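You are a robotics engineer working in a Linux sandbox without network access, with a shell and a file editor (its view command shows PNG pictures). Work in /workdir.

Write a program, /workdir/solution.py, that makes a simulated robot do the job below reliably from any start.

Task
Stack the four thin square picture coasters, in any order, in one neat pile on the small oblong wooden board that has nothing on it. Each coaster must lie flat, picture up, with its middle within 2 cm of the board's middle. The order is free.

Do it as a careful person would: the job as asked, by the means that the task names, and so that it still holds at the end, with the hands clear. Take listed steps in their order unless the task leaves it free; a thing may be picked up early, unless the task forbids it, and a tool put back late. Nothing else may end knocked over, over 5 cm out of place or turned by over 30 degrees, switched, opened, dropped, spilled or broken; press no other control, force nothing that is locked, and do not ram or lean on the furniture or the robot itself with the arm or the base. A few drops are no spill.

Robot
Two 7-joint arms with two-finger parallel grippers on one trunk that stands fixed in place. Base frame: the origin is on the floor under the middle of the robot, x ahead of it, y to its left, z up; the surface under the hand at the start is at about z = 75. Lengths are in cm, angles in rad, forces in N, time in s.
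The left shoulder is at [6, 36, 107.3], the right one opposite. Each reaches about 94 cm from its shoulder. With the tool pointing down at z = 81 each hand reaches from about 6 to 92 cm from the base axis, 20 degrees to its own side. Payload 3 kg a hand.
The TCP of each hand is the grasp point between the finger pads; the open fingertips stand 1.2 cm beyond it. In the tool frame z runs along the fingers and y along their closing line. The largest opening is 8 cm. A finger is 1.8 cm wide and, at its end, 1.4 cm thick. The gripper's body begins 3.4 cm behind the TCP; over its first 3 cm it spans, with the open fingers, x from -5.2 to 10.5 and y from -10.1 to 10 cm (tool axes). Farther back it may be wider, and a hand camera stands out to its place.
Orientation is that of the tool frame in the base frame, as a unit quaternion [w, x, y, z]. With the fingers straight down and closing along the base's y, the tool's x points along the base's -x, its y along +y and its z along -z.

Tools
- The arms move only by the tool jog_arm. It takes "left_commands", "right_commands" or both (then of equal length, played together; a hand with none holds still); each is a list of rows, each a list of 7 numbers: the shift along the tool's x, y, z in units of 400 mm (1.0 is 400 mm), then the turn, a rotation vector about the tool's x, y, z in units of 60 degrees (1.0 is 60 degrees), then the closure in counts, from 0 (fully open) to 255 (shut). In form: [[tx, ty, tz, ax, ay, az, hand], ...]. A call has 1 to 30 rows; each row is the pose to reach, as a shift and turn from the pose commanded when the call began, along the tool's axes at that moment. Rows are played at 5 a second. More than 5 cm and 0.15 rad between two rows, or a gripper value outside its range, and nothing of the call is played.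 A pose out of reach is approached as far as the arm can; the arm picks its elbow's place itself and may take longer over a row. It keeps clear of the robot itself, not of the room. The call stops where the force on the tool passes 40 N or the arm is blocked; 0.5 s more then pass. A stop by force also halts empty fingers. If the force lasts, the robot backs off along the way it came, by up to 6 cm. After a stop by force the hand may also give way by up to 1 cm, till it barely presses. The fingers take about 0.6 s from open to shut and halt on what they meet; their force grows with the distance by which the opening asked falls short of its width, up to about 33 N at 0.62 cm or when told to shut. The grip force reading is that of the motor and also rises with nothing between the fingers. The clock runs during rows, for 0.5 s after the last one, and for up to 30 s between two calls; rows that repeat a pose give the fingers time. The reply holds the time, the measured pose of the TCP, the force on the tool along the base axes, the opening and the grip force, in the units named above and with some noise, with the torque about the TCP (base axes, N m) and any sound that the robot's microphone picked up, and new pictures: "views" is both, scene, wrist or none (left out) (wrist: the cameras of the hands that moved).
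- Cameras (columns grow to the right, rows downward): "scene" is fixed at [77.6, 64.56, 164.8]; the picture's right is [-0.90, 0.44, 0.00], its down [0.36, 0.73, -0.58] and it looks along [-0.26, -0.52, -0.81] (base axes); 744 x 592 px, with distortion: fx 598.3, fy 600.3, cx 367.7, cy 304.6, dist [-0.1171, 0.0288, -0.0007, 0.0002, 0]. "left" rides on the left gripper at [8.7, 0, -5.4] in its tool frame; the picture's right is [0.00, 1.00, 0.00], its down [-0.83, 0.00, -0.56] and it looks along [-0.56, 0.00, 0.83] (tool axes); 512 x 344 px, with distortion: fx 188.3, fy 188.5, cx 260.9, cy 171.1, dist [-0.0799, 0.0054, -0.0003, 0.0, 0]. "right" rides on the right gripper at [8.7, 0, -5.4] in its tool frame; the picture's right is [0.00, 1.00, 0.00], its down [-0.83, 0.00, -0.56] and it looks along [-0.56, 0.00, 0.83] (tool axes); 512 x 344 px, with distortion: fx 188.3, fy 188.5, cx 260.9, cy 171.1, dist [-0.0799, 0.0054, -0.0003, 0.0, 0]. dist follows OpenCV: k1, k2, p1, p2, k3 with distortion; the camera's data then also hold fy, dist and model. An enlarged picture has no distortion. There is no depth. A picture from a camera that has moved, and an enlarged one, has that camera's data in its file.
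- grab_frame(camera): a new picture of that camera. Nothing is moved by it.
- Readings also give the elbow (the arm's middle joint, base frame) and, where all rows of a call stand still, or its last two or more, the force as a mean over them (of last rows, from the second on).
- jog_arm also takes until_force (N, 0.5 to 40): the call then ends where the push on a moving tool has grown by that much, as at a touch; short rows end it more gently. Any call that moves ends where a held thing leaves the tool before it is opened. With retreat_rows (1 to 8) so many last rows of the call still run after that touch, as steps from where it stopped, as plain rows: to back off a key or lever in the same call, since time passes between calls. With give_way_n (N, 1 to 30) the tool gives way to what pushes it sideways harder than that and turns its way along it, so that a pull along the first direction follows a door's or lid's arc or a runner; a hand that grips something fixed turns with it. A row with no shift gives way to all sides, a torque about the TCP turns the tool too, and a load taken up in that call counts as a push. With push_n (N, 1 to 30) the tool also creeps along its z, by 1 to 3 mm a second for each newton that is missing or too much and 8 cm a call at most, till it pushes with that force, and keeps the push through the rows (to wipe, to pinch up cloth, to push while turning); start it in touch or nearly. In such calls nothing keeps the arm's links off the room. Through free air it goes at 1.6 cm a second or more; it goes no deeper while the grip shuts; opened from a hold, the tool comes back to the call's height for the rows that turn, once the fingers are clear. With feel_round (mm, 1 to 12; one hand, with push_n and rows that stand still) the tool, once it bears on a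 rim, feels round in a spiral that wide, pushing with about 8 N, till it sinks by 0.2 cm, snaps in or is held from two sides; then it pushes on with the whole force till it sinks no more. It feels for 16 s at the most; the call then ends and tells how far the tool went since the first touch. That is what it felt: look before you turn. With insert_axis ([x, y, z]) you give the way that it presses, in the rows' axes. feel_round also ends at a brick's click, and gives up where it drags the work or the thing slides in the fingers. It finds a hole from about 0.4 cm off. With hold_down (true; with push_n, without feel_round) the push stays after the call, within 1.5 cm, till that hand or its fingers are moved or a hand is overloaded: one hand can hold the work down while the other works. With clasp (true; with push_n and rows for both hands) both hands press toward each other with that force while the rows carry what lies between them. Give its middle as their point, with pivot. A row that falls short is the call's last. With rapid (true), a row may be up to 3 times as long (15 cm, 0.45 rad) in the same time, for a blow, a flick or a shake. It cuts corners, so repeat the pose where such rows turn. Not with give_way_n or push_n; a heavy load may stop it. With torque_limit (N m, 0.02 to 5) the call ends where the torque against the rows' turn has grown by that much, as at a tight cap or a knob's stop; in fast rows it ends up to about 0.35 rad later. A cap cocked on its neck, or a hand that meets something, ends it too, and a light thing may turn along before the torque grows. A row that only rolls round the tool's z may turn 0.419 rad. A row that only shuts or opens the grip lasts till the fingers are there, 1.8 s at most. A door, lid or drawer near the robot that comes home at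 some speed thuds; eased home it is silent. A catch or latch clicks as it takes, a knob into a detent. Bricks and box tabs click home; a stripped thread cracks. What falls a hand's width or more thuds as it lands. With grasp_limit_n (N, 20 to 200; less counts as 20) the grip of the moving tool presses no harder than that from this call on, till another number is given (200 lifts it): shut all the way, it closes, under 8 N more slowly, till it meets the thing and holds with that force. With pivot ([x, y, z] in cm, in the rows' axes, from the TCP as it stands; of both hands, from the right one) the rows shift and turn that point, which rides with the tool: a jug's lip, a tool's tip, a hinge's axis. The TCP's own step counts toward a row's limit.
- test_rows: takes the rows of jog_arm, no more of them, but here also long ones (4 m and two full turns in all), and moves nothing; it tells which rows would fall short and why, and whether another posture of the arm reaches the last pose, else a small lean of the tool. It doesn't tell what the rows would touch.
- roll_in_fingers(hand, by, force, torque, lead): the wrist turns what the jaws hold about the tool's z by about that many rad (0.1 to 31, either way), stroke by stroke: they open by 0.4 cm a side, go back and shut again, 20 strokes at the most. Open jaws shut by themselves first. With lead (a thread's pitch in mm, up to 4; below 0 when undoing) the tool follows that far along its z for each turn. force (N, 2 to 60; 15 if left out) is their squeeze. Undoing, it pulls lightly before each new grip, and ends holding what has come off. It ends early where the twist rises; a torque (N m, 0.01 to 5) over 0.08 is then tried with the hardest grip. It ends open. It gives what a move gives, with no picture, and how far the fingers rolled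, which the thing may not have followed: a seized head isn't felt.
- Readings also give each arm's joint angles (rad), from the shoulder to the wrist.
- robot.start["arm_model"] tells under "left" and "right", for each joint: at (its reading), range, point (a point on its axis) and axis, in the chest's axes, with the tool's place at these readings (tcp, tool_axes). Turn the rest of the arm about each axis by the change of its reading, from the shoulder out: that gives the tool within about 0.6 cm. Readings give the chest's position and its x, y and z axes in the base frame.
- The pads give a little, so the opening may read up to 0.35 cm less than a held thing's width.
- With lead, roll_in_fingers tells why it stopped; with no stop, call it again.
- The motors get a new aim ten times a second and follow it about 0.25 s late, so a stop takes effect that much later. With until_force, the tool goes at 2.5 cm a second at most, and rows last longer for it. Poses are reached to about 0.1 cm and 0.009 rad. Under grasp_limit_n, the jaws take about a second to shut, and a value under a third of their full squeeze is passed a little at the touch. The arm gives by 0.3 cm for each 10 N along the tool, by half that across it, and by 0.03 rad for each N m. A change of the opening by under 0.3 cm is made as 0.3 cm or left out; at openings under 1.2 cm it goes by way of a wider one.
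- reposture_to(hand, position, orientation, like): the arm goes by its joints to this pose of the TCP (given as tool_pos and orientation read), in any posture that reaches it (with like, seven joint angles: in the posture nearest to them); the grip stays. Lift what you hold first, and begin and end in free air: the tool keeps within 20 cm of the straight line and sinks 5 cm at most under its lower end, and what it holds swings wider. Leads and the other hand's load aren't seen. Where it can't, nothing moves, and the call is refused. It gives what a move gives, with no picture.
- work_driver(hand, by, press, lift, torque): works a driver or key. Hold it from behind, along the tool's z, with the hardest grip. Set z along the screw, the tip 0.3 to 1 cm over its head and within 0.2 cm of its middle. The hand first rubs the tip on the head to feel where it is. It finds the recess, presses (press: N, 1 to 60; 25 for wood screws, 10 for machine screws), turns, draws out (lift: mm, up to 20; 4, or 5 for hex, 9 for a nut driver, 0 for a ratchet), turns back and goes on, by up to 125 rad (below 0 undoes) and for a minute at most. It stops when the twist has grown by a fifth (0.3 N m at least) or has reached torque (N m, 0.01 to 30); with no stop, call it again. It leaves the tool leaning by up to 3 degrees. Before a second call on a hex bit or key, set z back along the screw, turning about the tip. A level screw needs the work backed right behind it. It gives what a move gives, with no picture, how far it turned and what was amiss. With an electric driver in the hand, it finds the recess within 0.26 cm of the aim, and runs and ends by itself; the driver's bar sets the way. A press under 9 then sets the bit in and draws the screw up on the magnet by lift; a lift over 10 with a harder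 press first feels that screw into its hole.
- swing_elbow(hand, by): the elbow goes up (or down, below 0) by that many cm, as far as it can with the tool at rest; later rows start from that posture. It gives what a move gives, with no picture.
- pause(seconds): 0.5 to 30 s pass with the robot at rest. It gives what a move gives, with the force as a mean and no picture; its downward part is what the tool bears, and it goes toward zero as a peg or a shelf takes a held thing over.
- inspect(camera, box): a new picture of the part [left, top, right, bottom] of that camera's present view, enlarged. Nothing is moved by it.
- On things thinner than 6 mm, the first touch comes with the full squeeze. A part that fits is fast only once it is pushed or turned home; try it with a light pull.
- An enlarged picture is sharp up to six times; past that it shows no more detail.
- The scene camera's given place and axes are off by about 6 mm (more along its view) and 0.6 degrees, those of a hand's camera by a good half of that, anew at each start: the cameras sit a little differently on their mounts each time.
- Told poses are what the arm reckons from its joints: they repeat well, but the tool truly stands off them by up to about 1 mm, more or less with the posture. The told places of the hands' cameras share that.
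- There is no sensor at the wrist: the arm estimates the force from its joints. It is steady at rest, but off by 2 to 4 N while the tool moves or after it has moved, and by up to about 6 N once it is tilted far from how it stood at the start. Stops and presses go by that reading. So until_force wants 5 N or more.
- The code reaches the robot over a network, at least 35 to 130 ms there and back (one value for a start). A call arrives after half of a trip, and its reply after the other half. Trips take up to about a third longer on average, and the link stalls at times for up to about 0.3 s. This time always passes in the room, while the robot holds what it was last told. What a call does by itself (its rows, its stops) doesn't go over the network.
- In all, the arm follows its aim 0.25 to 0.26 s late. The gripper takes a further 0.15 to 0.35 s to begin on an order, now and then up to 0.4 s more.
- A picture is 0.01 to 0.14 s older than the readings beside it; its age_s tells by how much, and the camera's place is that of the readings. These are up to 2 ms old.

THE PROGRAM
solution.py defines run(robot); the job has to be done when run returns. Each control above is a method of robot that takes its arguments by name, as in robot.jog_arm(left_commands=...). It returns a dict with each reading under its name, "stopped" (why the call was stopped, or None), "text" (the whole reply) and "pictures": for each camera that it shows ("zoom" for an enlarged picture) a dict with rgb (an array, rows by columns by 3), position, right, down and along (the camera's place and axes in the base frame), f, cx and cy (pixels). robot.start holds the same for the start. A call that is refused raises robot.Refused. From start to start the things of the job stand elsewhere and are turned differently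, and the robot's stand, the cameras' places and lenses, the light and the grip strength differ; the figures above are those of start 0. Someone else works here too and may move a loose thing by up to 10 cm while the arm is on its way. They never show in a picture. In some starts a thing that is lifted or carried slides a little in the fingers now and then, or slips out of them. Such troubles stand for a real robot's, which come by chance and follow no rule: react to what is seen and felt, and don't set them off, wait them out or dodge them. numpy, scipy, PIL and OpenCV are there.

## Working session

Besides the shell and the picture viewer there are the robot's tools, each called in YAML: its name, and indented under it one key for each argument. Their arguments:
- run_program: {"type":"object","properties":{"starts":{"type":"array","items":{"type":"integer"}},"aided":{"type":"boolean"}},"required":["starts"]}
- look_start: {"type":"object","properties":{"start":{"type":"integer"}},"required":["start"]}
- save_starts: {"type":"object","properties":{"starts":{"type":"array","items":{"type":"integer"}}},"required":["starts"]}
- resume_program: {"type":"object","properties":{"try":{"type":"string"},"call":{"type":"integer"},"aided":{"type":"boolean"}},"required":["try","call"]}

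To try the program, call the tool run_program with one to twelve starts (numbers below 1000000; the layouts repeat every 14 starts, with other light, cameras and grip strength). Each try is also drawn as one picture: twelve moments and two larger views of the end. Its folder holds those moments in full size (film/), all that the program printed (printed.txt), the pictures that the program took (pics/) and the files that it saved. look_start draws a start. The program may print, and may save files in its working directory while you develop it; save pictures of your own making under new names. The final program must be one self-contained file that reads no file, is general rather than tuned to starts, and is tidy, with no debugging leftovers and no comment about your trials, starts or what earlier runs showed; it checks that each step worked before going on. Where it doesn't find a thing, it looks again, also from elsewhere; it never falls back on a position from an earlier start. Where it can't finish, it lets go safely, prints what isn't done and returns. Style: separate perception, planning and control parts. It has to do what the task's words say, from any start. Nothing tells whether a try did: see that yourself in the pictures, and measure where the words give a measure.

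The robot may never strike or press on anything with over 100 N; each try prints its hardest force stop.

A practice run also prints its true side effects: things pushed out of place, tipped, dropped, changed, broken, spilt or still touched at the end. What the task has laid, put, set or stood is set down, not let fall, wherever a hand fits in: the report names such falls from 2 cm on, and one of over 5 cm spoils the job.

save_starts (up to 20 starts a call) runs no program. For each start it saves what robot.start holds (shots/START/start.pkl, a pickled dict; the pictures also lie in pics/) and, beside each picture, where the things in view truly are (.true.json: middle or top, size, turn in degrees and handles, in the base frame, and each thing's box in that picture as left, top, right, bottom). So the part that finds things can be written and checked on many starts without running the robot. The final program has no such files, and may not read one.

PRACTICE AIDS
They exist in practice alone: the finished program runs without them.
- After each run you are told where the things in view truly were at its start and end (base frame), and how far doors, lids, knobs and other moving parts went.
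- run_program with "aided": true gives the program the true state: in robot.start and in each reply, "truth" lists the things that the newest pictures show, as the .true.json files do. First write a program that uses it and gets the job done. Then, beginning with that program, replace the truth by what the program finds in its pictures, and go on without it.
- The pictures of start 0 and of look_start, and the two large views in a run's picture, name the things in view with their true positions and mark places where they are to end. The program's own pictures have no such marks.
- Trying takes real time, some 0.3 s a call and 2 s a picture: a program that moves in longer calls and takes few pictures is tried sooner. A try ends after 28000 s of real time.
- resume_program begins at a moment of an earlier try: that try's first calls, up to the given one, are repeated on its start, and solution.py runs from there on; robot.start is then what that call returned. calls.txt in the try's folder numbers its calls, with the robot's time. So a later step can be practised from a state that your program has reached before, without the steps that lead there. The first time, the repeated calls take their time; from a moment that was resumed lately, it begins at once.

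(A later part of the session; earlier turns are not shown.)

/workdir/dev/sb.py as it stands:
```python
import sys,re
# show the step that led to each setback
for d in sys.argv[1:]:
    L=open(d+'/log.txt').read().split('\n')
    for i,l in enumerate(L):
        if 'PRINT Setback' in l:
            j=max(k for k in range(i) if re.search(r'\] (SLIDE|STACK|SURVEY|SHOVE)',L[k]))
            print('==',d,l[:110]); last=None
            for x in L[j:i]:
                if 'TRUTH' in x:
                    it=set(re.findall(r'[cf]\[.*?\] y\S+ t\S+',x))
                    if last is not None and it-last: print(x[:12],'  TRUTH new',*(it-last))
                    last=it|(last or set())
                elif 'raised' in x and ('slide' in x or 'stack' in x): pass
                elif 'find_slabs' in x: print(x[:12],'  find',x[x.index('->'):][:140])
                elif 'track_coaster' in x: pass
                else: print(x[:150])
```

run_program:
  starts: [102,104,110,106]

```text
start 102: the program ran to its end; ended at 280 s after 92 calls; force stops 0; side effects: none; picture: runs/017_start102/film.png
truly, at the start (base frame, cm): coaster middle [45.4, -10.9, 75.2], turned -1.0 degrees; fruit board middle [79.6, -6.6, 75.6], turned -170.0 degrees; coaster middle [40.8, 27.0, 75.2], turned -98.0 degrees; coaster middle [60.9, -26.0, 75.2], turned -177.0 degrees; coaster middle [46.4, 1.6, 75.2], turned -100.0 degrees; lid middle [77.0, -39.0, 84.9], turned -100.0 degrees; table sponge middle [63.5, -42.0, 76.7]; orange middle [73.4, 42.1, 79.2], turned 134.0 degrees; damson jam jar middle [77.0, -39.0, 80.1], turned -100.0 degrees; apple middle [67.2, 49.4, 78.9], turned 132.0 degrees; speckled bowl middle [73.2, 47.5, 79.1], turned 90.0 degrees; clementine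 middle [77.9, 46.9, 78.2], turned 129.0 degrees; shell dish middle [79.0, -51.0, 76.5], turned 90.0 degrees; lemon middle [77.8, 53.6, 78.5], turned 124.0 degrees; cream jug middle [67.6, -62.2, 81.0], turned 150.0 degrees; walnut middle [91.2, -37.7, 76.3], turned -17.0 degrees
truly, at the end (base frame, cm): coaster middle [79.7, -6.8, 76.9], turned 11.0 degrees; fruit board middle [79.6, -6.6, 75.6], turned -169.0 degrees; coaster middle [79.7, -6.8, 77.9], turned -79.0 degrees; coaster middle [79.8, -6.7, 77.4], turned -167.0 degrees; coaster middle [79.7, -6.7, 76.4], turned -79.0 degrees; lid middle [77.0, -39.0, 84.9], turned -100.0 degrees; table sponge middle [63.5, -42.0, 76.7]; orange middle [73.4, 42.1, 79.2], turned 134.0 degrees; apple middle [67.2, 49.4, 78.9], turned 132.0 degrees; damson jam jar middle [77.0, -39.0, 80.1], turned -100.0 degrees; speckled bowl middle [73.2, 47.5, 79.1], turned 90.0 degrees; clementine middle [77.9, 46.9, 78.2], turned 129.0 degrees; lemon middle [77.8, 53.6, 78.5], turned 124.0 degrees; cream jug middle [67.6, -62.2, 81.0], turned 150.0 degrees; shell dish middle [79.0, -51.0, 76.5], turned 90.0 degrees; walnut middle [91.2, -37.7, 76.3], turned -17.0 degrees
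Setback: a coaster lies 2.4 cm from where it is expected
4 of 4 coasters are stacked on the board.

start 104: the program ran to its end; ended at 293 s after 93 calls; force stops 0; side effects: none; picture: runs/017_start104/film.png
truly, at the start (base frame, cm): coaster middle [46.8, -29.7, 75.2], turned -28.0 degrees; fruit board middle [51.9, 1.9, 75.6], turned 178.0 degrees; coaster middle [51.8, 40.8, 75.2], turned 166.0 degrees; coaster middle [63.4, -41.2, 75.2], turned -100.0 degrees; coaster middle [88.0, 20.3, 75.2], turned 135.0 degrees; table sponge middle [73.5, -42.0, 76.7]; lid middle [87.0, -39.0, 84.9], turned -100.0 degrees; damson jam jar middle [87.0, -39.0, 80.1], turned -100.0 degrees
truly, at the end (base frame, cm): coaster middle [51.8, 1.9, 76.4], turned -2.0 degrees; fruit board middle [51.9, 1.9, 75.6], turned 178.0 degrees; coaster middle [51.8, 1.8, 76.9], turned 178.0 degrees; coaster middle [51.8, 1.8, 77.4], turned -92.0 degrees; coaster middle [52.0, 1.9, 77.9], turned 89.0 degrees; table sponge middle [73.5, -42.0, 76.7]; apple middle [77.2, 49.5, 78.9], turned 132.0 degrees; lid middle [87.0, -39.0, 84.9], turned -100.0 degrees; orange middle [83.3, 42.1, 79.2], turned 134.0 degrees; speckled bowl middle [83.2, 47.5, 79.1], turned 90.0 degrees; damson jam jar middle [87.0, -39.0, 80.1], turned -100.0 degrees; clementine middle [87.9, 47.0, 78.2], turned 129.0 degrees; cream jug middle [77.6, -62.2, 81.0], turned 150.0 degrees; lemon middle [87.8, 53.6, 78.5], turned 124.0 degrees; shell dish middle [89.0, -51.0, 76.5], turned 90.0 degrees
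4 of 4 coasters are stacked on the board.

start 110: the program ran to its end; ended at 191 s after 64 calls; force stops 0; side effects: none; picture: runs/017_start110/film.png
truly, at the start (base frame, cm): coaster middle [50.5, -32.3, 75.2], turned 107.0 degrees; fruit board middle [65.9, -0.3, 75.6], turned -7.0 degrees; coaster middle [46.3, 17.8, 75.2], turned -106.0 degrees; coaster middle [60.2, -17.1, 75.2], turned 79.0 degrees; coaster middle [66.4, 20.2, 75.2], turned -39.0 degrees; table sponge middle [73.5, -37.0, 76.7]; lid middle [87.0, -34.0, 84.9], turned -100.0 degrees; damson jam jar middle [87.0, -34.0, 80.1], turned -100.0 degrees; cream jug middle [77.6, -57.2, 81.0], turned 150.0 degrees; shell dish middle [89.0, -46.0, 76.5], turned 90.0 degrees; orange middle [83.4, 47.1, 79.2], turned 134.0 degrees
truly, at the end (base frame, cm): coaster middle [65.9, -0.4, 77.9], turned 83.0 degrees; fruit board middle [65.9, -0.3, 75.6], turned -7.0 degrees; coaster middle [65.8, -0.4, 77.4], turned -98.0 degrees; coaster middle [66.1, -0.4, 76.4], turned 83.0 degrees; coaster middle [65.9, -0.3, 76.9], turned -7.0 degrees; table sponge middle [73.5, -37.0, 76.7]; lid middle [87.0, -34.0, 84.9], turned -100.0 degrees; apple middle [77.2, 54.4, 78.9], turned 132.0 degrees; orange middle [83.4, 47.1, 79.2], turned 134.0 degrees; cream jug middle [77.6, -57.2, 81.0], turned 150.0 degrees; damson jam jar middle [87.0, -34.0, 80.1], turned -100.0 degrees; speckled bowl middle [83.2, 52.5, 79.1], turned 90.0 degrees; clementine middle [87.9, 51.9, 78.2], turned 129.0 degrees; shell dish middle [89.0, -46.0, 76.5], turned 90.0 degrees
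4 of 4 coasters are stacked on the board.

start 106: the program ran to its end; ended at 237 s after 75 calls; force stops 0; side effects: none; picture: runs/017_start106/film.png
truly, at the start (base frame, cm): coaster middle [41.8, -41.6, 75.2], turned -70.0 degrees; fruit board middle [83.8, 3.8, 75.6], turned 143.0 degrees; coaster middle [45.4, 38.4, 75.2], turned -139.0 degrees; coaster middle [66.7, -14.7, 75.2], turned -22.0 degrees; coaster middle [47.9, 22.6, 75.2], turned 142.0 degrees; table sponge middle [68.5, -37.0, 76.7]; lid middle [82.0, -34.0, 84.9], turned -100.0 degrees; orange middle [78.4, 47.1, 79.2], turned 134.0 degrees; damson jam jar middle [82.0, -34.0, 80.1], turned -100.0 degrees; apple middle [72.2, 54.4, 78.9], turned 132.0 degrees; speckled bowl middle [78.2, 52.5, 79.1], turned 90.0 degrees; clementine middle [82.9, 51.9, 78.2], turned 129.0 degrees; lemon middle [82.8, 58.6, 78.5], turned 124.0 degrees; shell dish middle [84.0, -46.0, 76.5], turned 90.0 degrees; walnut middle [96.2, -32.7, 76.3], turned -17.0 degrees; cream jug middle [72.6, -57.2, 81.0], turned 150.0 degrees
truly, at the end (base frame, cm): coaster middle [83.9, 3.7, 77.9], turned -127.0 degrees; fruit board middle [83.8, 3.8, 75.6], turned 143.0 degrees; coaster middle [83.9, 3.6, 77.4], turned 143.0 degrees; coaster middle [83.8, 3.7, 76.4], turned -37.0 degrees; coaster middle [83.9, 3.7, 76.9], turned 144.0 degrees; table sponge middle [68.5, -37.0, 76.7]; lid middle [82.0, -34.0, 84.9], turned -100.0 degrees; orange middle [78.4, 47.1, 79.2], turned 134.0 degrees; apple middle [72.2, 54.4, 78.9], turned 132.0 degrees; damson jam jar middle [82.0, -34.0, 80.1], turned -100.0 degrees; cream jug middle [72.6, -57.2, 81.0], turned 150.0 degrees; speckled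 bowl middle [78.2, 52.5, 79.1], turned 90.0 degrees; clementine middle [82.9, 51.9, 78.2], turned 129.0 degrees; shell dish middle [84.0, -46.0, 76.5], turned 90.0 degrees; lemon middle [82.8, 58.6, 78.5], turned 124.0 degrees; walnut middle [95.3, -43.0, 76.3], turned -117.0 degrees
4 of 4 coasters are stacked on the board.
```

```bash
cd /workdir && python3 dev/sb.py runs/017_start*; grep -h "real\|NOTE\|REFUSED\|feel_table\|calibrate" runs/017_start*/log.txt | cut -c1-200; grep -v "track_\|find_slabs" runs/017_start106/log.txt | cut -c1-170 | head -90
```

```text
== runs/017_start102 [ 12  51.0] PRINT Setback: a coaster lies 2.4 cm from where it is expected
[ 10  43.9] SLIDE S([46.51  1.35] -10 z75.00 s0.99) Push(right [ 2.17  0.   -0.  ] spot [0. 0.] shift [6. 2.])
[ 11  49.7]   locate 1 views S([46.51  1.35] -10 z75.00 s0.99)    -> S([46.45  1.35] -10 z75.00 s0.97) 
[ 12  51.0]    find -> [S([ 45.32 -10.95] -1 z75.00 s0.96) S([48.78  0.77] -9 z75.00 s0.94)] 
[ 12  51.0]   locate 1 views S([46.45  1.35] -10 z75.00 s0.99)    -> S([48.78  0.77] -9 z75.00 s0.94) 
[  6  26.6]   calibrate 10 views [S([40.4 26.1] -5 z75.00 s0.74) S([ 61.1 -26.7] 0 z75.00 s0.71) S([46.1  0.6] -10 z75.00 s0.66) S([ 45.2 -11.7] 0 z75.00 s0.58) S([79.7 -6.9] 10 z75.00 s0.64)]  -> -0.
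[  8  38.8]   feel_table  left  -> 0.03 
[ 92 279.9] real 783 s, cpu 19 s
[  6  26.2]   calibrate 10 views [S([51.8 41.1] -15 z75.00 s0.87) S([88.1 20.7] -45 z75.00 s0.84) S([ 63.2 -41.1] -10 z75.00 s0.84) S([ 46.4 -29.7] -30 z75.00 s0.75) S([51.8  2.1] 0 z75.00 s0.68)]  ->
[  8  38.9]   feel_table  right  -> 0.01 
[ 93 292.9] real 833 s, cpu 19 s
[  6  26.7]   calibrate 10 views [S([45.2 38.4] 40 z75.00 s0.87) S([ 66.5 -15. ] -20 z75.00 s0.86) S([47.9 22.2] -40 z75.00 s0.86) S([ 41.6 -41.7] 20 z75.00 s0.75) S([83.9  3.3] -35 z75.00 s0.71)]  ->
[  8  39.6]   feel_table  left  -> 0.01 
[ 75 236.5] real 657 s, cpu 13 s
[  6  26.7]   calibrate 10 views [S([ 59.9 -17.4] -10 z75.00 s0.81) S([66.2 20.1] -40 z75.00 s0.79) S([46.1 17.7] -15 z75.00 s0.76) S([ 50.3 -32.1] 15 z75.00 s0.63) S([65.6 -0.6] -5 z75.00 s0.70)]  ->
[  8  38.3]   feel_table  left  -> 0.02 
[ 64 190.8] real 565 s, cpu 13 s
[  0   0.0] SURVEY 
[  6  26.7]   calibrate 10 views [S([45.2 38.4] 40 z75.00 s0.87) S([ 66.5 -15. ] -20 z75.00 s0.86) S([47.9 22.2] -40 z75.00 s0.86) S([ 41.6 -41.7] 20 z75.00 s0.75) S([83.
[  6  26.7]   locate 10 views S([83.8   3.67] -37 z75.00 s0.93)    -> S([83.8   3.67] -37 z75.00 s0.93) 
[  6  26.7]   update 10 views -> None board S([83.8   3.67] -37 z75.00 s0.93) loose [S([45.49 38.27] 41 z75.00 s0.99) S([ 41.79 -41.62] 20 z75.00 s0.99) S([47.84 22.42] -
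[  8  39.6]   feel_table  left  -> 0.01 
[ 10  44.0] STACK S([ 66.76 -14.64] -21 z75.00 s0.98) Clasp([ 66.76 -14.64] -21 lean 20 back 3.6)
[ 11  49.3]   locate 2 views S([ 66.76 -14.64] -21 z75.00 s0.98)    -> S([ 66.56 -14.78] -21 z75.00 s0.95) 
[ 12  50.7]   locate 2 views S([ 66.56 -14.78] -21 z75.00 s0.98)    -> S([ 66.6  -14.84] -21 z75.00 s0.95) 
[ 14  53.5]   land S([ 66.6  -14.84] -21 z75.00 s0.98) -> None lag [-0.    0.   -0.03] [-0.01  0.03  0.01]
[ 15  55.5]   close  -> None lag [0.18 0.33 0.04] [ 0.04 -0.26  0.05]
[ 17  64.0]   carry S([83.8   3.67] -37 z76.20 s0.93) 77.70 -> None lag [0.19 0.4  0.06] [-0.05 -0.19  0.01]
[ 17  64.0]   locate 3 views S([83.8   3.67] -37 z75.00 s0.93)    -> S([83.75  3.79] -37 z75.00 s0.78) 
[ 18  67.3]   locate 2 views S([83.8   3.67] -37 z75.00 s0.93)    -> S([83.73  3.75] -37 z75.00 s0.97) 
[ 18  67.3]   locate 2 views S([83.8   3.67] -37 z76.20 s0.93)   -> S([83.89  3.74] -36 z76.20 s0.98) 
[ 19  71.3]   locate 3 views S([83.8   3.67] -37 z75.00 s0.93)    -> S([83.78  3.72] -37 z75.00 s0.89) 
[ 19  71.3]   locate 3 views S([83.89  3.74] -36 z76.20 s0.98)   -> S([83.9   3.79] -37 z76.20 s0.96) 
[ 19  71.3]   update 3 views -> None board S([83.8   3.67] -37 z75.00 s0.93) loose [S([ 41.79 -41.63] 20 z75.00 s0.98) S([45.51 38.24] 41 z75.00 s0.98) S([47.83 22.42] -3
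[ 20  71.3] SLIDE S([47.83 22.42] -39 z75.00 s0.98) Push(left [-4.76  0.   -0.  ] spot [0. 0.] shift [7. 0.])
[ 21  78.2]   locate 1 views S([47.83 22.42] -39 z75.00 s0.98)    -> S([47.86 22.43] -38 z75.00 s0.97) 
[ 22  79.6]   locate 1 views S([47.86 22.43] -38 z75.00 s0.98)    -> S([47.9  22.41] -38 z75.00 s0.96) 
[ 24  87.6]   locate 1 views S([54.9  22.41] -38 z75.00 s0.98)    -> S([54.78 22.2 ] -42 z75.00 s0.97) 
[ 26  92.7] STACK S([54.78 22.2 ] -42 z75.00 s0.98) Clasp([54.78 22.2 ] -42 lean 20 back 3.6)
[ 27  98.7]   locate 2 views S([54.78 22.2 ] -42 z75.00 s0.98)    -> S([54.65 22.27] -43 z75.00 s0.96) 
[ 28 100.2]   locate 2 views S([54.65 22.27] -43 z75.00 s0.98)    -> S([54.67 22.28] -43 z75.00 s0.95) 
[ 30 102.9]   land S([54.67 22.28] -43 z75.00 s0.98) -> None lag [-0.    0.03 -0.02] [-0.02 -0.03 -0.04]
[ 31 104.9]   close  -> None lag [0.18 0.33 0.04] [-0.17 -0.09  0.04]
[ 34 115.5]   carry S([83.8   3.67] -37 z76.70 s0.93) 78.20 -> None lag [0.17 0.34 0.1 ] [-0.02 -0.21 -0.04]
[ 34 115.5]   locate 3 views S([83.8   3.67] -37 z75.00 s0.93)    -> S([83.75  3.77] -37 z75.00 s0.83) 
[ 35 118.9]   locate 2 views S([83.8   3.67] -37 z75.00 s0.93)    -> S([83.7   3.73] -37 z75.00 s0.97) 
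[ 35 118.9]   locate 2 views S([83.8   3.67] -37 z76.70 s0.93)   -> S([83.75  3.62] -37 z76.70 s0.98) 
[ 36 123.0]   locate 3 views S([83.8   3.67] -37 z75.00 s0.93)    -> S([83.79  3.71] -37 z75.00 s0.87) 
[ 36 123.0]   locate 3 views S([83.75  3.62] -37 z76.70 s0.98)   -> S([83.83  3.65] -37 z76.70 s0.96) 
[ 36 123.0]   update 3 views -> None board S([83.8   3.67] -37 z75.00 s0.93) loose [S([ 41.78 -41.62] 20 z75.00 s0.98) S([45.51 38.23] 41 z75.00 s0.98)] pile [S([83.9   3
[ 37 123.0] SLIDE S([45.51 38.23] 41 z75.00 s0.98) Push(left [-49.64   0.    -0.  ] spot [0. 0.] shift [ 18. -14.])
[ 38 128.1]   locate 1 views S([45.51 38.23] 41 z75.00 s0.98)    -> S([45.48 38.2 ] 41 z75.00 s0.97) 
[ 39 129.5]   locate 1 views S([45.48 38.2 ] 41 z75.00 s0.98)    -> S([45.53 38.17] 41 z75.00 s0.96) 
[ 42 144.0]   locate 1 views S([63.53 24.17] 41 z75.00 s0.98)    -> S([61.   22.09] 41 z75.00 s0.97) 
[ 44 147.3] STACK S([61.   22.09] 41 z75.00 s0.98) Clasp([61.   22.09] 41 lean 20 back 3.6)
[ 45 152.9]   locate 2 views S([61.   22.09] 41 z75.00 s0.98)    -> S([60.95 22.1 ] 41 z75.00 s0.93) 
[ 46 154.4]   locate 2 views S([60.95 22.1 ] 41 z75.00 s0.98)    -> S([60.92 22.11] 42 z75.00 s0.95) 
[ 48 157.1]   land S([60.92 22.11] 42 z75.00 s0.98) -> None lag [-0.01 -0.01  0.09] [-0.03  0.01  0.03]
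[ 49 159.1]   close  -> None lag [-0.15  0.17 -0.05] [ 0.29 -0.3   0.  ]
[ 52 169.4]   carry S([83.8   3.67] -37 z77.20 s0.93) 78.70 -> None lag [0.19 0.37 0.12] [-0.04 -0.19  0.01]
[ 52 169.4]   locate 3 views S([83.8   3.67] -37 z75.00 s0.93)    -> S([83.76  3.79] -37 z75.00 s0.85) 
[ 53 172.9]   locate 2 views S([83.8   3.67] -37 z75.00 s0.93)    -> S([83.71  3.72] -37 z75.00 s0.97) 
[ 53 172.9]   locate 2 views S([83.8   3.67] -37 z77.20 s0.93)   -> S([83.9   3.63] -38 z77.20 s0.98) 
[ 55 178.4]   locate 3 views S([83.8   3.67] -37 z75.00 s0.93)    -> S([83.79  3.71] -37 z75.00 s0.93) 
[ 55 178.4]   locate 3 views S([83.9   3.63] -38 z77.20 s0.98)   -> S([83.89  3.53] -38 z77.20 s0.96) 
[ 55 178.4]   update 3 views -> None board S([83.8   3.67] -37 z75.00 s0.93) loose [S([ 41.8  -41.64] 20 z75.00 s0.98)] pile [S([83.9   3.79] -37 z76.20 s0.96) S([83.83  
[ 56 178.4] SLIDE S([ 41.8  -41.64] 20 z75.00 s0.98) Push(right [58.56  0.   -0.  ] spot [0. 0.] shift [14.57 26.22])
[ 57 182.2]   locate 1 views S([ 41.8  -41.64] 20 z75.00 s0.98)    -> S([ 41.76 -41.59] 19 z75.00 s0.97) 
[ 58 183.6]   locate 1 views S([ 41.76 -41.59] 19 z75.00 s0.98)    -> S([ 41.81 -41.55] 19 z75.00 s0.96) 
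[ 62 201.3]   locate 1 views S([ 56.38 -15.33] 19 z75.00 s0.98)    -> S([ 56.43 -15.55] 14 z75.00 s0.97) 
[ 64 204.3] STACK S([ 56.43 -15.55] 14 z75.00 s0.98) Clasp([ 56.43 -15.55] 14 lean 20 back 3.6)
[ 65 209.6]   locate 2 views S([ 56.43 -15.55] 14 z75.00 s0.98)    -> S([ 56.4  -15.71] 14 z75.00 s0.98) 
[ 66 211.0]   locate 2 views S([ 56.4  -15.71] 14 z75.00 s0.98)    -> S([ 56.36 -15.74] 15 z75.00 s0.95) 
[ 68 213.7]   land S([ 56.36 -15.74] 15 z75.00 s0.98) -> None lag [0.03 0.01 0.02] [-0.02  0.01  0.05]
[ 69 215.7]   close  -> None lag [0.01 0.27 0.  ] [ 0.11 -0.32  0.03]
[ 72 227.6]   carry S([83.8   3.67] -37 z77.70 s0.93) 79.20 -> None lag [0.18 0.34 0.1 ] [-0.05 -0.19 -0.05]
[ 72 227.6]   locate 3 views S([83.8   3.67] -37 z75.00 s0.93)    -> S([83.77  3.79] -37 z75.00 s0.92) 
[ 73 230.8]   locate 2 views S([83.8   3.67] -37 z75.00 s0.93)    -> S([83.74  3.78] -37 z75.00 s0.97) 
[ 73 230.8]   locate 2 views S([83.8   3.67] -37 z77.70 s0.93)   -> S([83.78  3.64] -37 z77.70 s0.98) 
[ 75 236.5]   locate 3 views S([83.8   3.67] -37 z75.00 s0.93)    -> S([83.77  3.73] -37 z75.00 s0.96) 
[ 75 236.5]   locate 3 views S([83.78  3.64] -37 z77.70 s0.98)   -> S([83.81  3.6 ] -37 z77.70 s0.94) 
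[ 75 236.5]   update 3 views -> None board S([83.8   3.67] -37 z75.00 s0.93) loose [] pile [S([83.9   3.79] -37 z76.20 s0.96) S([83.83  3.65] -37 z76.70 s0.96) S([83.89  
[ 75 236.5] PRINT 4 of 4 coasters are stacked on the board.
[ 75 236.5] real 657 s, cpu 13 s
```

View /workdir/runs/017_start106/film.png

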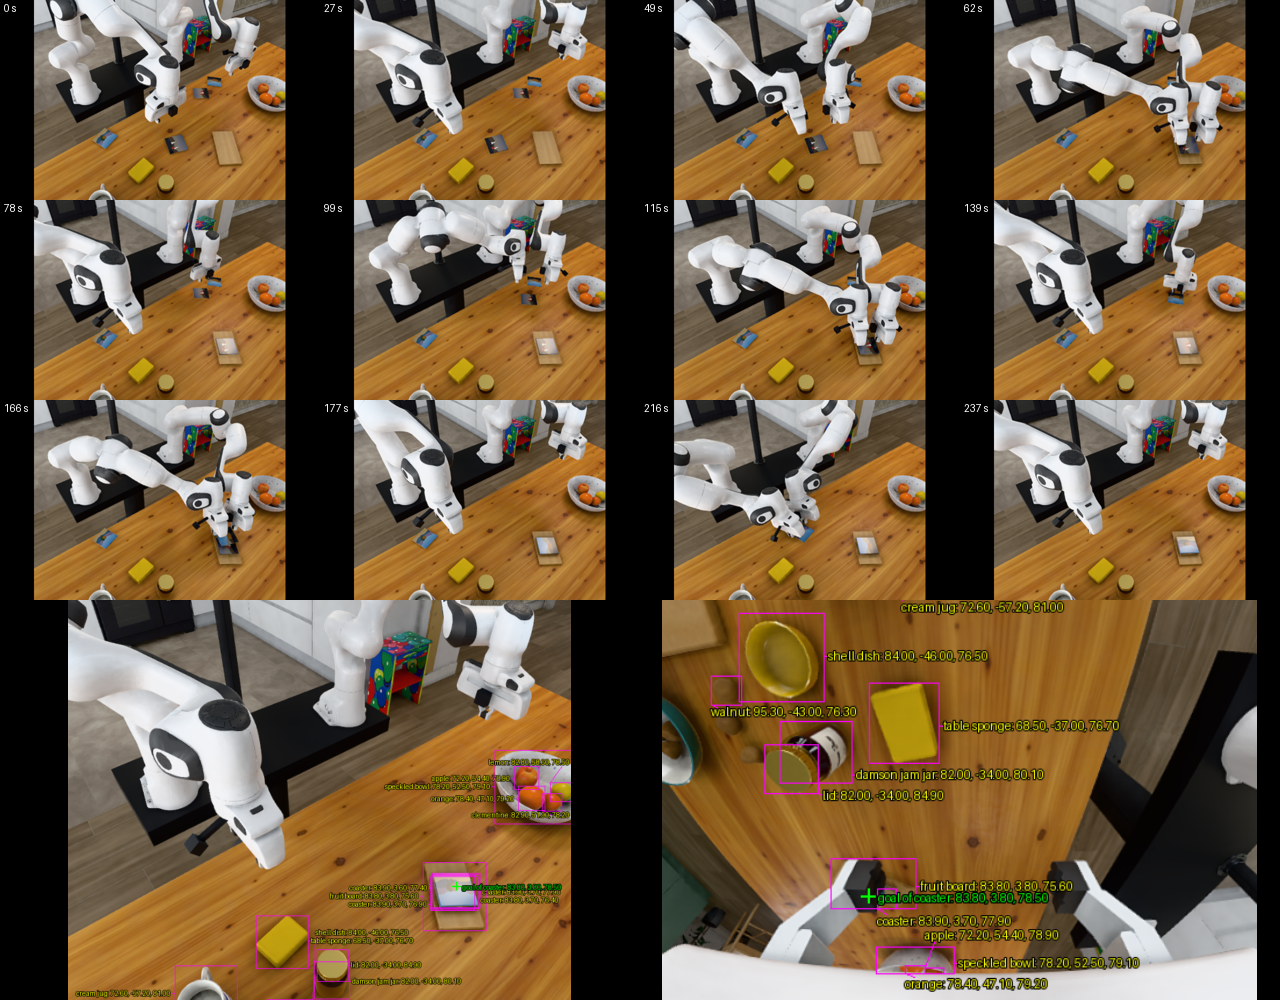

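run_program:
  starts: [112,113,100,101,103,105,107,108,109,111,127,121]

```text
start 112: the program ran to its end; ended at 215 s after 71 calls; force stops 0; side effects: none; picture: runs/018_start112/film.png
truly, at the start (base frame, cm): coaster middle [56.4, -13.5, 75.2], turned -118.0 degrees; fruit board middle [59.2, 4.7, 75.6], turned -77.0 degrees; coaster middle [54.8, 44.6, 75.2], turned 81.0 degrees; coaster middle [79.6, -17.5, 75.2], turned -94.0 degrees; coaster middle [71.5, 29.9, 75.2], turned -109.0 degrees; table sponge middle [78.5, -37.0, 76.7]; lid middle [92.0, -34.0, 84.9], turned -100.0 degrees; damson jam jar middle [92.0, -34.0, 80.1], turned -100.0 degrees; apple middle [82.2, 54.5, 78.9], turned 132.0 degrees; orange middle [88.3, 47.1, 79.2], turned 134.0 degrees; shell dish middle [94.0, -46.0, 76.5], turned 90.0 degrees; speckled bowl middle [88.2, 52.5, 79.1], turned 90.0 degrees; cream jug middle [82.6, -57.2, 81.0], turned 150.0 degrees
truly, at the end (base frame, cm): coaster middle [59.3, 4.6, 76.4], turned -78.0 degrees; fruit board middle [59.2, 4.7, 75.6], turned -77.0 degrees; coaster middle [59.2, 4.5, 77.9], turned 103.0 degrees; coaster middle [59.3, 4.5, 76.9], turned -77.0 degrees; coaster middle [59.2, 4.6, 77.4], turned -77.0 degrees; table sponge middle [78.5, -37.0, 76.7]; lid middle [92.0, -34.0, 84.9], turned -100.0 degrees; apple middle [82.2, 54.5, 78.9], turned 132.0 degrees; orange middle [88.3, 47.1, 79.2], turned 134.0 degrees; cream jug middle [82.6, -57.2, 81.0], turned 150.0 degrees; damson jam jar middle [92.0, -34.0, 80.1], turned -100.0 degrees; speckled bowl middle [88.2, 52.5, 79.1], turned 90.0 degrees; clementine middle [92.9, 52.0, 78.2], turned 129.0 degrees; shell dish middle [94.0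, -46.0, 76.5], turned 90.0 degrees
4 of 4 coasters are stacked on the board.

start 113: the program ran to its end; ended at 274 s after 95 calls; force stops 0; side effects: none; picture: runs/018_start113/film.png
truly, at the start (base frame, cm): coaster middle [48.0, -16.4, 75.2], turned 69.0 degrees; fruit board middle [82.4, -5.8, 75.6], turned -11.0 degrees; coaster middle [56.1, 20.5, 75.2], turned 168.0 degrees; coaster middle [80.2, -24.7, 75.2], turned -20.0 degrees; coaster middle [53.9, -1.4, 75.2], turned 86.0 degrees; table sponge middle [68.5, -47.0, 76.7]; lid middle [82.0, -44.0, 84.9], turned -100.0 degrees; damson jam jar middle [82.0, -44.0, 80.1], turned -100.0 degrees; orange middle [78.3, 37.1, 79.2], turned 134.0 degrees; apple middle [72.2, 44.5, 78.9], turned 132.0 degrees; cream jug middle [72.6, -67.2, 81.0], turned 150.0 degrees; shell dish middle [84.0, -56.0, 76.5], turned 90.0 degrees; speckled bowl middle [78.2, 42.5, 79.1], turned 90.0 degrees
truly, at the end (base frame, cm): coaster middle [82.6, -5.7, 77.4], turned 80.0 degrees; fruit board middle [82.4, -5.8, 75.6], turned -11.0 degrees; coaster middle [82.6, -5.7, 76.4], turned 171.0 degrees; coaster middle [82.5, -5.8, 77.9], turned -11.0 degrees; coaster middle [82.6, -5.8, 76.9], turned 80.0 degrees; apple middle [72.2, 44.5, 78.9], turned 132.0 degrees; lid middle [82.0, -44.0, 84.9], turned -100.0 degrees; table sponge middle [68.5, -47.0, 76.7]; orange middle [78.3, 37.1, 79.2], turned 134.0 degrees; speckled bowl middle [78.2, 42.5, 79.1], turned 90.0 degrees; damson jam jar middle [82.0, -44.0, 80.1], turned -100.0 degrees; clementine middle [82.9, 42.0, 78.2], turned 129.0 degrees; lemon middle [82.8, 48.6, 78.5], turned 124.0 degrees; cream jug middle [72.6, -67.2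, 81.0], turned 150.0 degrees; shell dish middle [84.0, -56.0, 76.5], turned 90.0 degrees
Setback: a coaster lies 2.9 cm from where it is expected
4 of 4 coasters are stacked on the board.

start 100: the program ran to its end; ended at 217 s after 74 calls; force stops 0; side effects: none; picture: runs/018_start100/film.png
truly, at the start (base frame, cm): coaster middle [58.7, -42.4, 75.2], turned 48.0 degrees; fruit board middle [70.8, 0.2, 75.6], turned 151.0 degrees; coaster middle [52.2, 36.6, 75.2], turned -114.0 degrees; coaster middle [52.4, -23.4, 75.2], turned -71.0 degrees; coaster middle [68.6, 17.5, 75.2], turned 7.0 degrees; orange middle [88.3, 42.1, 79.2], turned 134.0 degrees; apple middle [82.2, 49.5, 78.9], turned 132.0 degrees; speckled bowl middle [88.2, 47.5, 79.1], turned 90.0 degrees; table sponge middle [78.5, -42.0, 76.7]; clementine middle [92.9, 47.0, 78.2], turned 129.0 degrees; lemon middle [92.8, 53.6, 78.5], turned 124.0 degrees
truly, at the end (base frame, cm): coaster middle [70.8, 0.1, 77.9], turned -29.0 degrees; fruit board middle [70.8, 0.2, 75.6], turned 151.0 degrees; coaster middle [70.7, 0.1, 77.4], turned -119.0 degrees; coaster middle [70.8, 0.0, 76.4], turned -121.0 degrees; coaster middle [70.8, 0.1, 76.9], turned -29.0 degrees; table sponge middle [78.5, -42.0, 76.7]; apple middle [82.2, 49.5, 78.9], turned 132.0 degrees; lid middle [92.0, -39.0, 84.9], turned -100.0 degrees; orange middle [88.3, 42.1, 79.2], turned 134.0 degrees; speckled bowl middle [88.2, 47.5, 79.1], turned 90.0 degrees; damson jam jar middle [92.0, -39.0, 80.1], turned -100.0 degrees; cream jug middle [82.6, -62.2, 81.0], turned 150.0 degrees; clementine middle [92.9, 47.0, 78.2], turned 129.0 degrees; lemon middle [92.8, 53.6, 78.5], turned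 124.0 degrees
Setback: there is nothing between the hands
4 of 4 coasters are stacked on the board.

start 101: the program ran to its end; ended at 222 s after 74 calls; force stops 0; side effects: none; picture: runs/018_start101/film.png
truly, at the start (base frame, cm): coaster middle [61.0, -36.3, 75.2], turned -68.0 degrees; fruit board middle [57.9, 7.4, 75.6], turned 20.0 degrees; coaster middle [61.6, 45.1, 75.2], turned -71.0 degrees; coaster middle [62.4, -9.4, 75.2], turned 21.0 degrees; coaster middle [78.5, 6.1, 75.2], turned -4.0 degrees; table sponge middle [78.5, -37.0, 76.7]; lid middle [92.0, -34.0, 84.9], turned -100.0 degrees; damson jam jar middle [92.0, -34.0, 80.1], turned -100.0 degrees
truly, at the end (base frame, cm): coaster middle [57.9, 7.3, 77.4], turned -70.0 degrees; fruit board middle [57.9, 7.4, 75.6], turned 20.0 degrees; coaster middle [57.8, 7.3, 77.9], turned -70.0 degrees; coaster middle [57.8, 7.3, 76.9], turned 20.0 degrees; coaster middle [57.9, 7.3, 76.4], turned 20.0 degrees; table sponge middle [78.5, -37.0, 76.7]; lid middle [92.0, -34.0, 84.9], turned -100.0 degrees; apple middle [82.2, 54.5, 78.9], turned 132.0 degrees; orange middle [88.3, 47.1, 79.2], turned 134.0 degrees; cream jug middle [82.6, -57.2, 81.0], turned 150.0 degrees; damson jam jar middle [92.0, -34.0, 80.1], turned -100.0 degrees; speckled bowl middle [88.2, 52.5, 79.1], turned 90.0 degrees; clementine middle [92.9, 52.0, 78.2], turned 129.0 degrees; shell dish middle [94.0, -46.0, 76.5], turned 90.0 degrees
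Setback: a coaster lies 6.1 cm from where it is expected
4 of 4 coasters are stacked on the board.

start 103: the program ran to its end; ended at 268 s after 80 calls; force stops 0; side effects: none; picture: runs/018_start103/film.png
truly, at the start (base frame, cm): coaster middle [63.4, -27.3, 75.2], turned 159.0 degrees; fruit board middle [59.4, -1.4, 75.6], turned 16.0 degrees; coaster middle [52.3, 18.4, 75.2], turned -8.0 degrees; coaster middle [86.8, -17.6, 75.2], turned 77.0 degrees; coaster middle [87.4, 6.3, 75.2], turned 118.0 degrees; table sponge middle [78.5, -32.0, 76.7]; lid middle [92.0, -29.0, 84.9], turned -100.0 degrees
truly, at the end (base frame, cm): coaster middle [59.4, -1.5, 76.9], turned -162.0 degrees; fruit board middle [59.4, -1.4, 75.6], turned 16.0 degrees; coaster middle [59.4, -1.6, 76.4], turned 16.0 degrees; coaster middle [59.5, -1.5, 77.9], turned 107.0 degrees; coaster middle [59.6, -1.5, 77.4], turned 106.0 degrees; table sponge middle [78.5, -32.0, 76.7]; cream jug middle [82.6, -52.2, 81.0], turned 150.0 degrees; lid middle [92.0, -29.0, 84.9], turned -100.0 degrees; apple middle [82.2, 59.4, 78.9], turned 132.0 degrees; orange middle [88.4, 52.1, 79.2], turned 134.0 degrees; damson jam jar middle [92.0, -29.0, 80.1], turned -100.0 degrees; speckled bowl middle [88.2, 57.5, 79.1], turned 90.0 degrees; shell dish middle [94.0, -41.0, 76.5], turned 90.0 degrees
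4 of 4 coasters are stacked on the board.

start 105: the program ran to its end; ended at 203 s after 66 calls; force stops 0; side effects: none; picture: runs/018_start105/film.png
truly, at the start (base frame, cm): coaster middle [56.4, -13.0, 75.2], turned 3.0 degrees; fruit board middle [73.6, -3.1, 75.6], turned 3.0 degrees; coaster middle [60.3, 17.8, 75.2], turned -59.0 degrees; coaster middle [77.5, -17.1, 75.2], turned -171.0 degrees; coaster middle [83.1, 26.0, 75.2], turned -36.0 degrees; table sponge middle [78.5, -37.0, 76.7]; lid middle [92.0, -34.0, 84.9], turned -100.0 degrees; damson jam jar middle [92.0, -34.0, 80.1], turned -100.0 degrees
truly, at the end (base frame, cm): coaster middle [73.6, -3.1, 76.4], turned 3.0 degrees; fruit board middle [73.6, -3.1, 75.6], turned 3.0 degrees; coaster middle [73.6, -3.1, 76.9], turned -87.0 degrees; coaster middle [73.8, -3.1, 77.4], turned -176.0 degrees; coaster middle [73.7, -3.1, 77.9], turned 3.0 degrees; table sponge middle [78.5, -37.0, 76.7]; lid middle [92.0, -34.0, 84.9], turned -100.0 degrees; apple middle [82.2, 54.4, 78.9], turned 132.0 degrees; orange middle [88.4, 47.1, 79.2], turned 134.0 degrees; cream jug middle [82.6, -57.2, 81.0], turned 150.0 degrees; damson jam jar middle [92.0, -34.0, 80.1], turned -100.0 degrees; speckled bowl middle [88.2, 52.5, 79.1], turned 90.0 degrees; clementine middle [92.9, 51.9, 78.2], turned 129.0 degrees; shell dish middle [94.0, -46.0, 76.5], turned 90.0 degrees
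4 of 4 coasters are stacked on the board.

start 107: the program ran to its end; ended at 287 s after 93 calls; force stops 0; side effects: none; picture: runs/018_start107/film.png
truly, at the start (base frame, cm): coaster middle [83.6, -28.1, 75.2], turned -79.0 degrees; fruit board middle [84.9, 0.3, 75.6], turned 15.0 degrees; coaster middle [48.2, 22.3, 75.2], turned -31.0 degrees; coaster middle [60.7, -43.5, 75.2], turned 29.0 degrees; coaster middle [64.1, -1.7, 75.2], turned 6.0 degrees; table sponge middle [73.5, -42.0, 76.7]; orange middle [83.3, 42.1, 79.2], turned 134.0 degrees; apple middle [77.2, 49.5, 78.9], turned 132.0 degrees; lid middle [87.0, -39.0, 84.9], turned -100.0 degrees; speckled bowl middle [83.2, 47.5, 79.1], turned 90.0 degrees; damson jam jar middle [87.0, -39.0, 80.1], turned -100.0 degrees; clementine middle [87.9, 47.0, 78.2], turned 129.0 degrees
truly, at the end (base frame, cm): coaster middle [85.1, 0.2, 77.4], turned -74.0 degrees; fruit board middle [84.9, 0.3, 75.6], turned 15.0 degrees; coaster middle [85.0, 0.2, 76.9], turned 16.0 degrees; coaster middle [85.1, 0.1, 77.9], turned 15.0 degrees; coaster middle [85.0, 0.2, 76.4], turned 16.0 degrees; table sponge middle [73.5, -42.0, 76.7]; apple middle [77.2, 49.5, 78.9], turned 132.0 degrees; lid middle [87.0, -39.0, 84.9], turned -100.0 degrees; orange middle [83.3, 42.1, 79.2], turned 134.0 degrees; speckled bowl middle [83.2, 47.5, 79.1], turned 90.0 degrees; damson jam jar middle [87.0, -39.0, 80.1], turned -100.0 degrees; clementine middle [87.9, 47.0, 78.2], turned 129.0 degrees; cream jug middle [77.6, -62.2, 81.0], turned 150.0 degrees; lemon middle [87.8, 53.6, 78.5], turned 124.0 degrees; shell dish middle [89.0, -51.0, 76.5], turned 90.0 degrees
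Setback: there is nothing between the hands
4 of 4 coasters are stacked on the board.

start 108: the program ran to its end; ended at 243 s after 78 calls; force stops 0; side effects: none; picture: runs/018_start108/film.png
truly, at the start (base frame, cm): coaster middle [64.7, -12.1, 75.2], turned 79.0 degrees; fruit board middle [52.7, 12.9, 75.6], turned 132.0 degrees; coaster middle [51.1, 36.2, 75.2], turned -65.0 degrees; coaster middle [80.2, -14.7, 75.2], turned 176.0 degrees; coaster middle [79.7, 12.8, 75.2], turned -48.0 degrees; lid middle [87.0, -29.0, 84.9], turned -100.0 degrees; table sponge middle [73.5, -32.0, 76.7]; damson jam jar middle [87.0, -29.0, 80.1], turned -100.0 degrees; apple middle [77.2, 59.4, 78.9], turned 132.0 degrees; orange middle [83.4, 52.1, 79.2], turned 134.0 degrees; speckled bowl middle [83.2, 57.5, 79.1], turned 90.0 degrees; shell dish middle [89.0, -41.0, 76.5], turned 90.0 degrees; clementine middle [87.9, 56.9, 78.2], turned 129.0 degrees; walnut middle [101.2, -27.7, 76.3], turned -17.0 degrees; cream jug middle [77.6, -52.2, 81.0], turned 150.0 degrees
truly, at the end (base frame, cm): coaster middle [52.5, 12.8, 76.4], turned 132.0 degrees; fruit board middle [52.7, 12.9, 75.6], turned 132.0 degrees; coaster middle [52.7, 12.9, 77.4], turned -48.0 degrees; coaster middle [52.6, 12.9, 77.9], turned -137.0 degrees; coaster middle [52.7, 12.9, 76.9], turned -48.0 degrees; table sponge middle [73.5, -32.0, 76.7]; lid middle [87.0, -29.0, 84.9], turned -100.0 degrees; cream jug middle [77.6, -52.2, 81.0], turned 150.0 degrees; orange middle [83.4, 52.1, 79.2], turned 134.0 degrees; damson jam jar middle [87.0, -29.0, 80.1], turned -100.0 degrees; speckled bowl middle [83.2, 57.5, 79.1], turned 90.0 degrees; shell dish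 middle [89.0, -41.0, 76.5], turned 90.0 degrees; clementine middle [87.9, 56.9, 78.2], turned 129.0 degrees
Setback: a coaster lies 2.5 cm from where it is expected
4 of 4 coasters are stacked on the board.

start 109: the program ran to its end; ended at 320 s after 101 calls; force stops 0; side effects: none; picture: runs/018_start109/film.png
truly, at the start (base frame, cm): coaster middle [53.9, -9.7, 75.2], turned -170.0 degrees; fruit board middle [59.1, 11.3, 75.6], turned -56.0 degrees; coaster middle [46.0, 43.4, 75.2], turned -13.0 degrees; coaster middle [68.7, -9.0, 75.2], turned -85.0 degrees; coaster middle [91.3, 29.1, 75.2], turned 29.0 degrees; lid middle [87.0, -29.0, 84.9], turned -100.0 degrees; table sponge middle [73.5, -32.0, 76.7]; damson jam jar middle [87.0, -29.0, 80.1], turned -100.0 degrees; orange middle [83.4, 52.1, 79.2], turned 134.0 degrees; apple middle [77.2, 59.4, 78.9], turned 132.0 degrees; shell dish middle [89.0, -41.0, 76.5], turned 90.0 degrees; walnut middle [101.2, -27.7, 76.3], turned -17.0 degrees; speckled bowl middle [83.2, 57.5, 79.1], turned 90.0 degrees; cream jug middle [77.6, -52.2, 81.0], turned 150.0 degrees
truly, at the end (base frame, cm): coaster middle [54.2, 15.3, 76.4], turned -146.0 degrees; fruit board middle [54.2, 15.5, 75.6], turned -56.0 degrees; coaster middle [54.2, 15.3, 77.9], turned 34.0 degrees; coaster middle [54.1, 15.2, 76.9], turned -56.0 degrees; coaster middle [54.3, 15.3, 77.4], turned 35.0 degrees; table sponge middle [73.5, -32.0, 76.7]; lid middle [87.0, -29.0, 84.9], turned -100.0 degrees; cream jug middle [77.6, -52.2, 81.0], turned 150.0 degrees; orange middle [83.4, 52.1, 79.2], turned 134.0 degrees; damson jam jar middle [87.0, -29.0, 80.1], turned -100.0 degrees; apple middle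 [77.2, 59.4, 78.9], turned 132.0 degrees; speckled bowl middle [83.2, 57.5, 79.1], turned 90.0 degrees; shell dish middle [89.0, -41.0, 76.5], turned 90.0 degrees; clementine middle [87.9, 56.9, 78.2], turned 129.0 degrees
Setback: the board is not seen where it was
4 of 4 coasters are stacked on the board.

start 111: the program ran to its end; ended at 288 s after 90 calls; force stops 0; side effects: none; picture: runs/018_start111/film.png
truly, at the start (base frame, cm): coaster middle [65.5, -42.0, 75.2], turned 69.0 degrees; fruit board middle [71.2, 12.0, 75.6], turned 180.0 degrees; coaster middle [52.2, 48.0, 75.2], turned -120.0 degrees; coaster middle [63.2, -28.6, 75.2], turned 99.0 degrees; coaster middle [89.3, 33.0, 75.2], turned -96.0 degrees; table sponge middle [78.5, -32.0, 76.7]; lid middle [92.0, -29.0, 84.9], turned -100.0 degrees
truly, at the end (base frame, cm): coaster middle [71.1, 12.0, 76.9], turned 91.0 degrees; fruit board middle [71.2, 12.0, 75.6], turned 180.0 degrees; coaster middle [71.3, 11.9, 77.4], turned -91.0 degrees; coaster middle [71.3, 12.0, 76.4], turned 90.0 degrees; coaster middle [71.2, 12.0, 77.9], turned -91.0 degrees; table sponge middle [78.5, -32.0, 76.7]; cream jug middle [82.6, -52.2, 81.0], turned 150.0 degrees; lid middle [92.0, -29.0, 84.9], turned -100.0 degrees; apple middle [82.2, 59.5, 78.9], turned 132.0 degrees; orange middle [88.3, 52.1, 79.2], turned 134.0 degrees; damson jam jar middle [92.0, -29.0, 80.1], turned -100.0 degrees; speckled bowl middle [88.2, 57.5, 79.1], turned 90.0 degrees; shell dish middle [94.0, -41.0, 76.5], turned 90.0 degrees
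4 of 4 coasters are stacked on the board.

start 127: the program ran to its end; ended at 311 s after 106 calls; force stops 0; side effects: none; picture: runs/018_start127/film.png
truly, at the start (base frame, cm): coaster middle [48.0, -16.4, 75.2], turned 69.0 degrees; fruit board middle [82.4, -5.8, 75.6], turned -11.0 degrees; coaster middle [56.1, 20.5, 75.2], turned 168.0 degrees; coaster middle [80.2, -24.7, 75.2], turned -20.0 degrees; coaster middle [53.9, -1.4, 75.2], turned 85.0 degrees; table sponge middle [68.5, -47.0, 76.7]; lid middle [82.0, -44.0, 84.9], turned -100.0 degrees; damson jam jar middle [82.0, -44.0, 80.1], turned -100.0 degrees; orange middle [78.4, 37.1, 79.2], turned 134.0 degrees; apple middle [72.2, 44.4, 78.9], turned 132.0 degrees; speckled bowl middle [78.2, 42.5, 79.1], turned 90.0 degrees
truly, at the end (base frame, cm): coaster middle [82.4, -6.1, 77.9], turned 78.0 degrees; fruit board middle [82.4, -5.8, 75.6], turned -11.0 degrees; coaster middle [80.0, -7.6, 76.9], turned 169.0 degrees; coaster middle [79.2, -8.1, 77.4], turned -14.0 degrees; coaster middle [80.7, -7.0, 76.4], turned 79.0 degrees; apple middle [72.2, 44.4, 78.9], turned 132.0 degrees; lid middle [82.0, -44.0, 84.9], turned -100.0 degrees; table sponge middle [68.5, -47.0, 76.7]; orange middle [78.4, 37.1, 79.2], turned 134.0 degrees; speckled bowl middle [78.2, 42.5, 79.1], turned 90.0 degrees; damson jam jar middle [82.0, -44.0, 80.1], turned -100.0 degrees; clementine middle [82.9, 41.9, 78.2], turned 129.0 degrees; lemon middle [82.8, 48.6, 78.5], turned 124.0 degrees; cream jug middle [72.6, -67.2, 81.0], turned 150.0 degrees; shell dish middle [84.0, -56.0, 76.5], turned 90.0 degrees
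Setback: a coaster lies 2.6 cm from where it is expected
Setback: a coaster lies 2.7 cm from where it is expected
4 of 4 coasters are stacked on the board.

start 121: the program ran to its end; ended at 241 s after 74 calls; force stops 0; side effects: none; picture: runs/018_start121/film.png
truly, at the start (base frame, cm): coaster middle [83.6, -28.1, 75.2], turned -79.0 degrees; fruit board middle [84.9, 0.3, 75.6], turned 15.0 degrees; coaster middle [48.2, 22.3, 75.2], turned -31.0 degrees; coaster middle [60.7, -43.5, 75.2], turned 29.0 degrees; coaster middle [64.1, -1.7, 75.2], turned 6.0 degrees; orange middle [83.3, 42.1, 79.2], turned 134.0 degrees
truly, at the end (base frame, cm): coaster middle [85.1, 0.4, 77.4], turned -72.0 degrees; fruit board middle [84.9, 0.3, 75.6], turned 15.0 degrees; coaster middle [85.1, 0.3, 76.9], turned 16.0 degrees; coaster middle [85.1, 0.3, 77.9], turned 16.0 degrees; coaster middle [85.1, 0.4, 76.4], turned 17.0 degrees; table sponge middle [73.5, -42.0, 76.7]; apple middle [77.2, 49.5, 78.9], turned 132.0 degrees; lid middle [87.0, -39.0, 84.9], turned -100.0 degrees; orange middle [83.3, 42.1, 79.2], turned 134.0 degrees; speckled bowl middle [83.2, 47.5, 79.1], turned 90.0 degrees; damson jam jar middle [87.0, -39.0, 80.1], turned -100.0 degrees; clementine middle [87.9, 47.0, 78.2], turned 129.0 degrees; cream jug middle [77.6, -62.2, 81.0], turned 150.0 degrees; lemon middle [87.8, 53.6, 78.5], turned 124.0 degrees; shell dish middle [89.0, -51.0, 76.5], turned 90.0 degrees
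4 of 4 coasters are stacked on the board.
```

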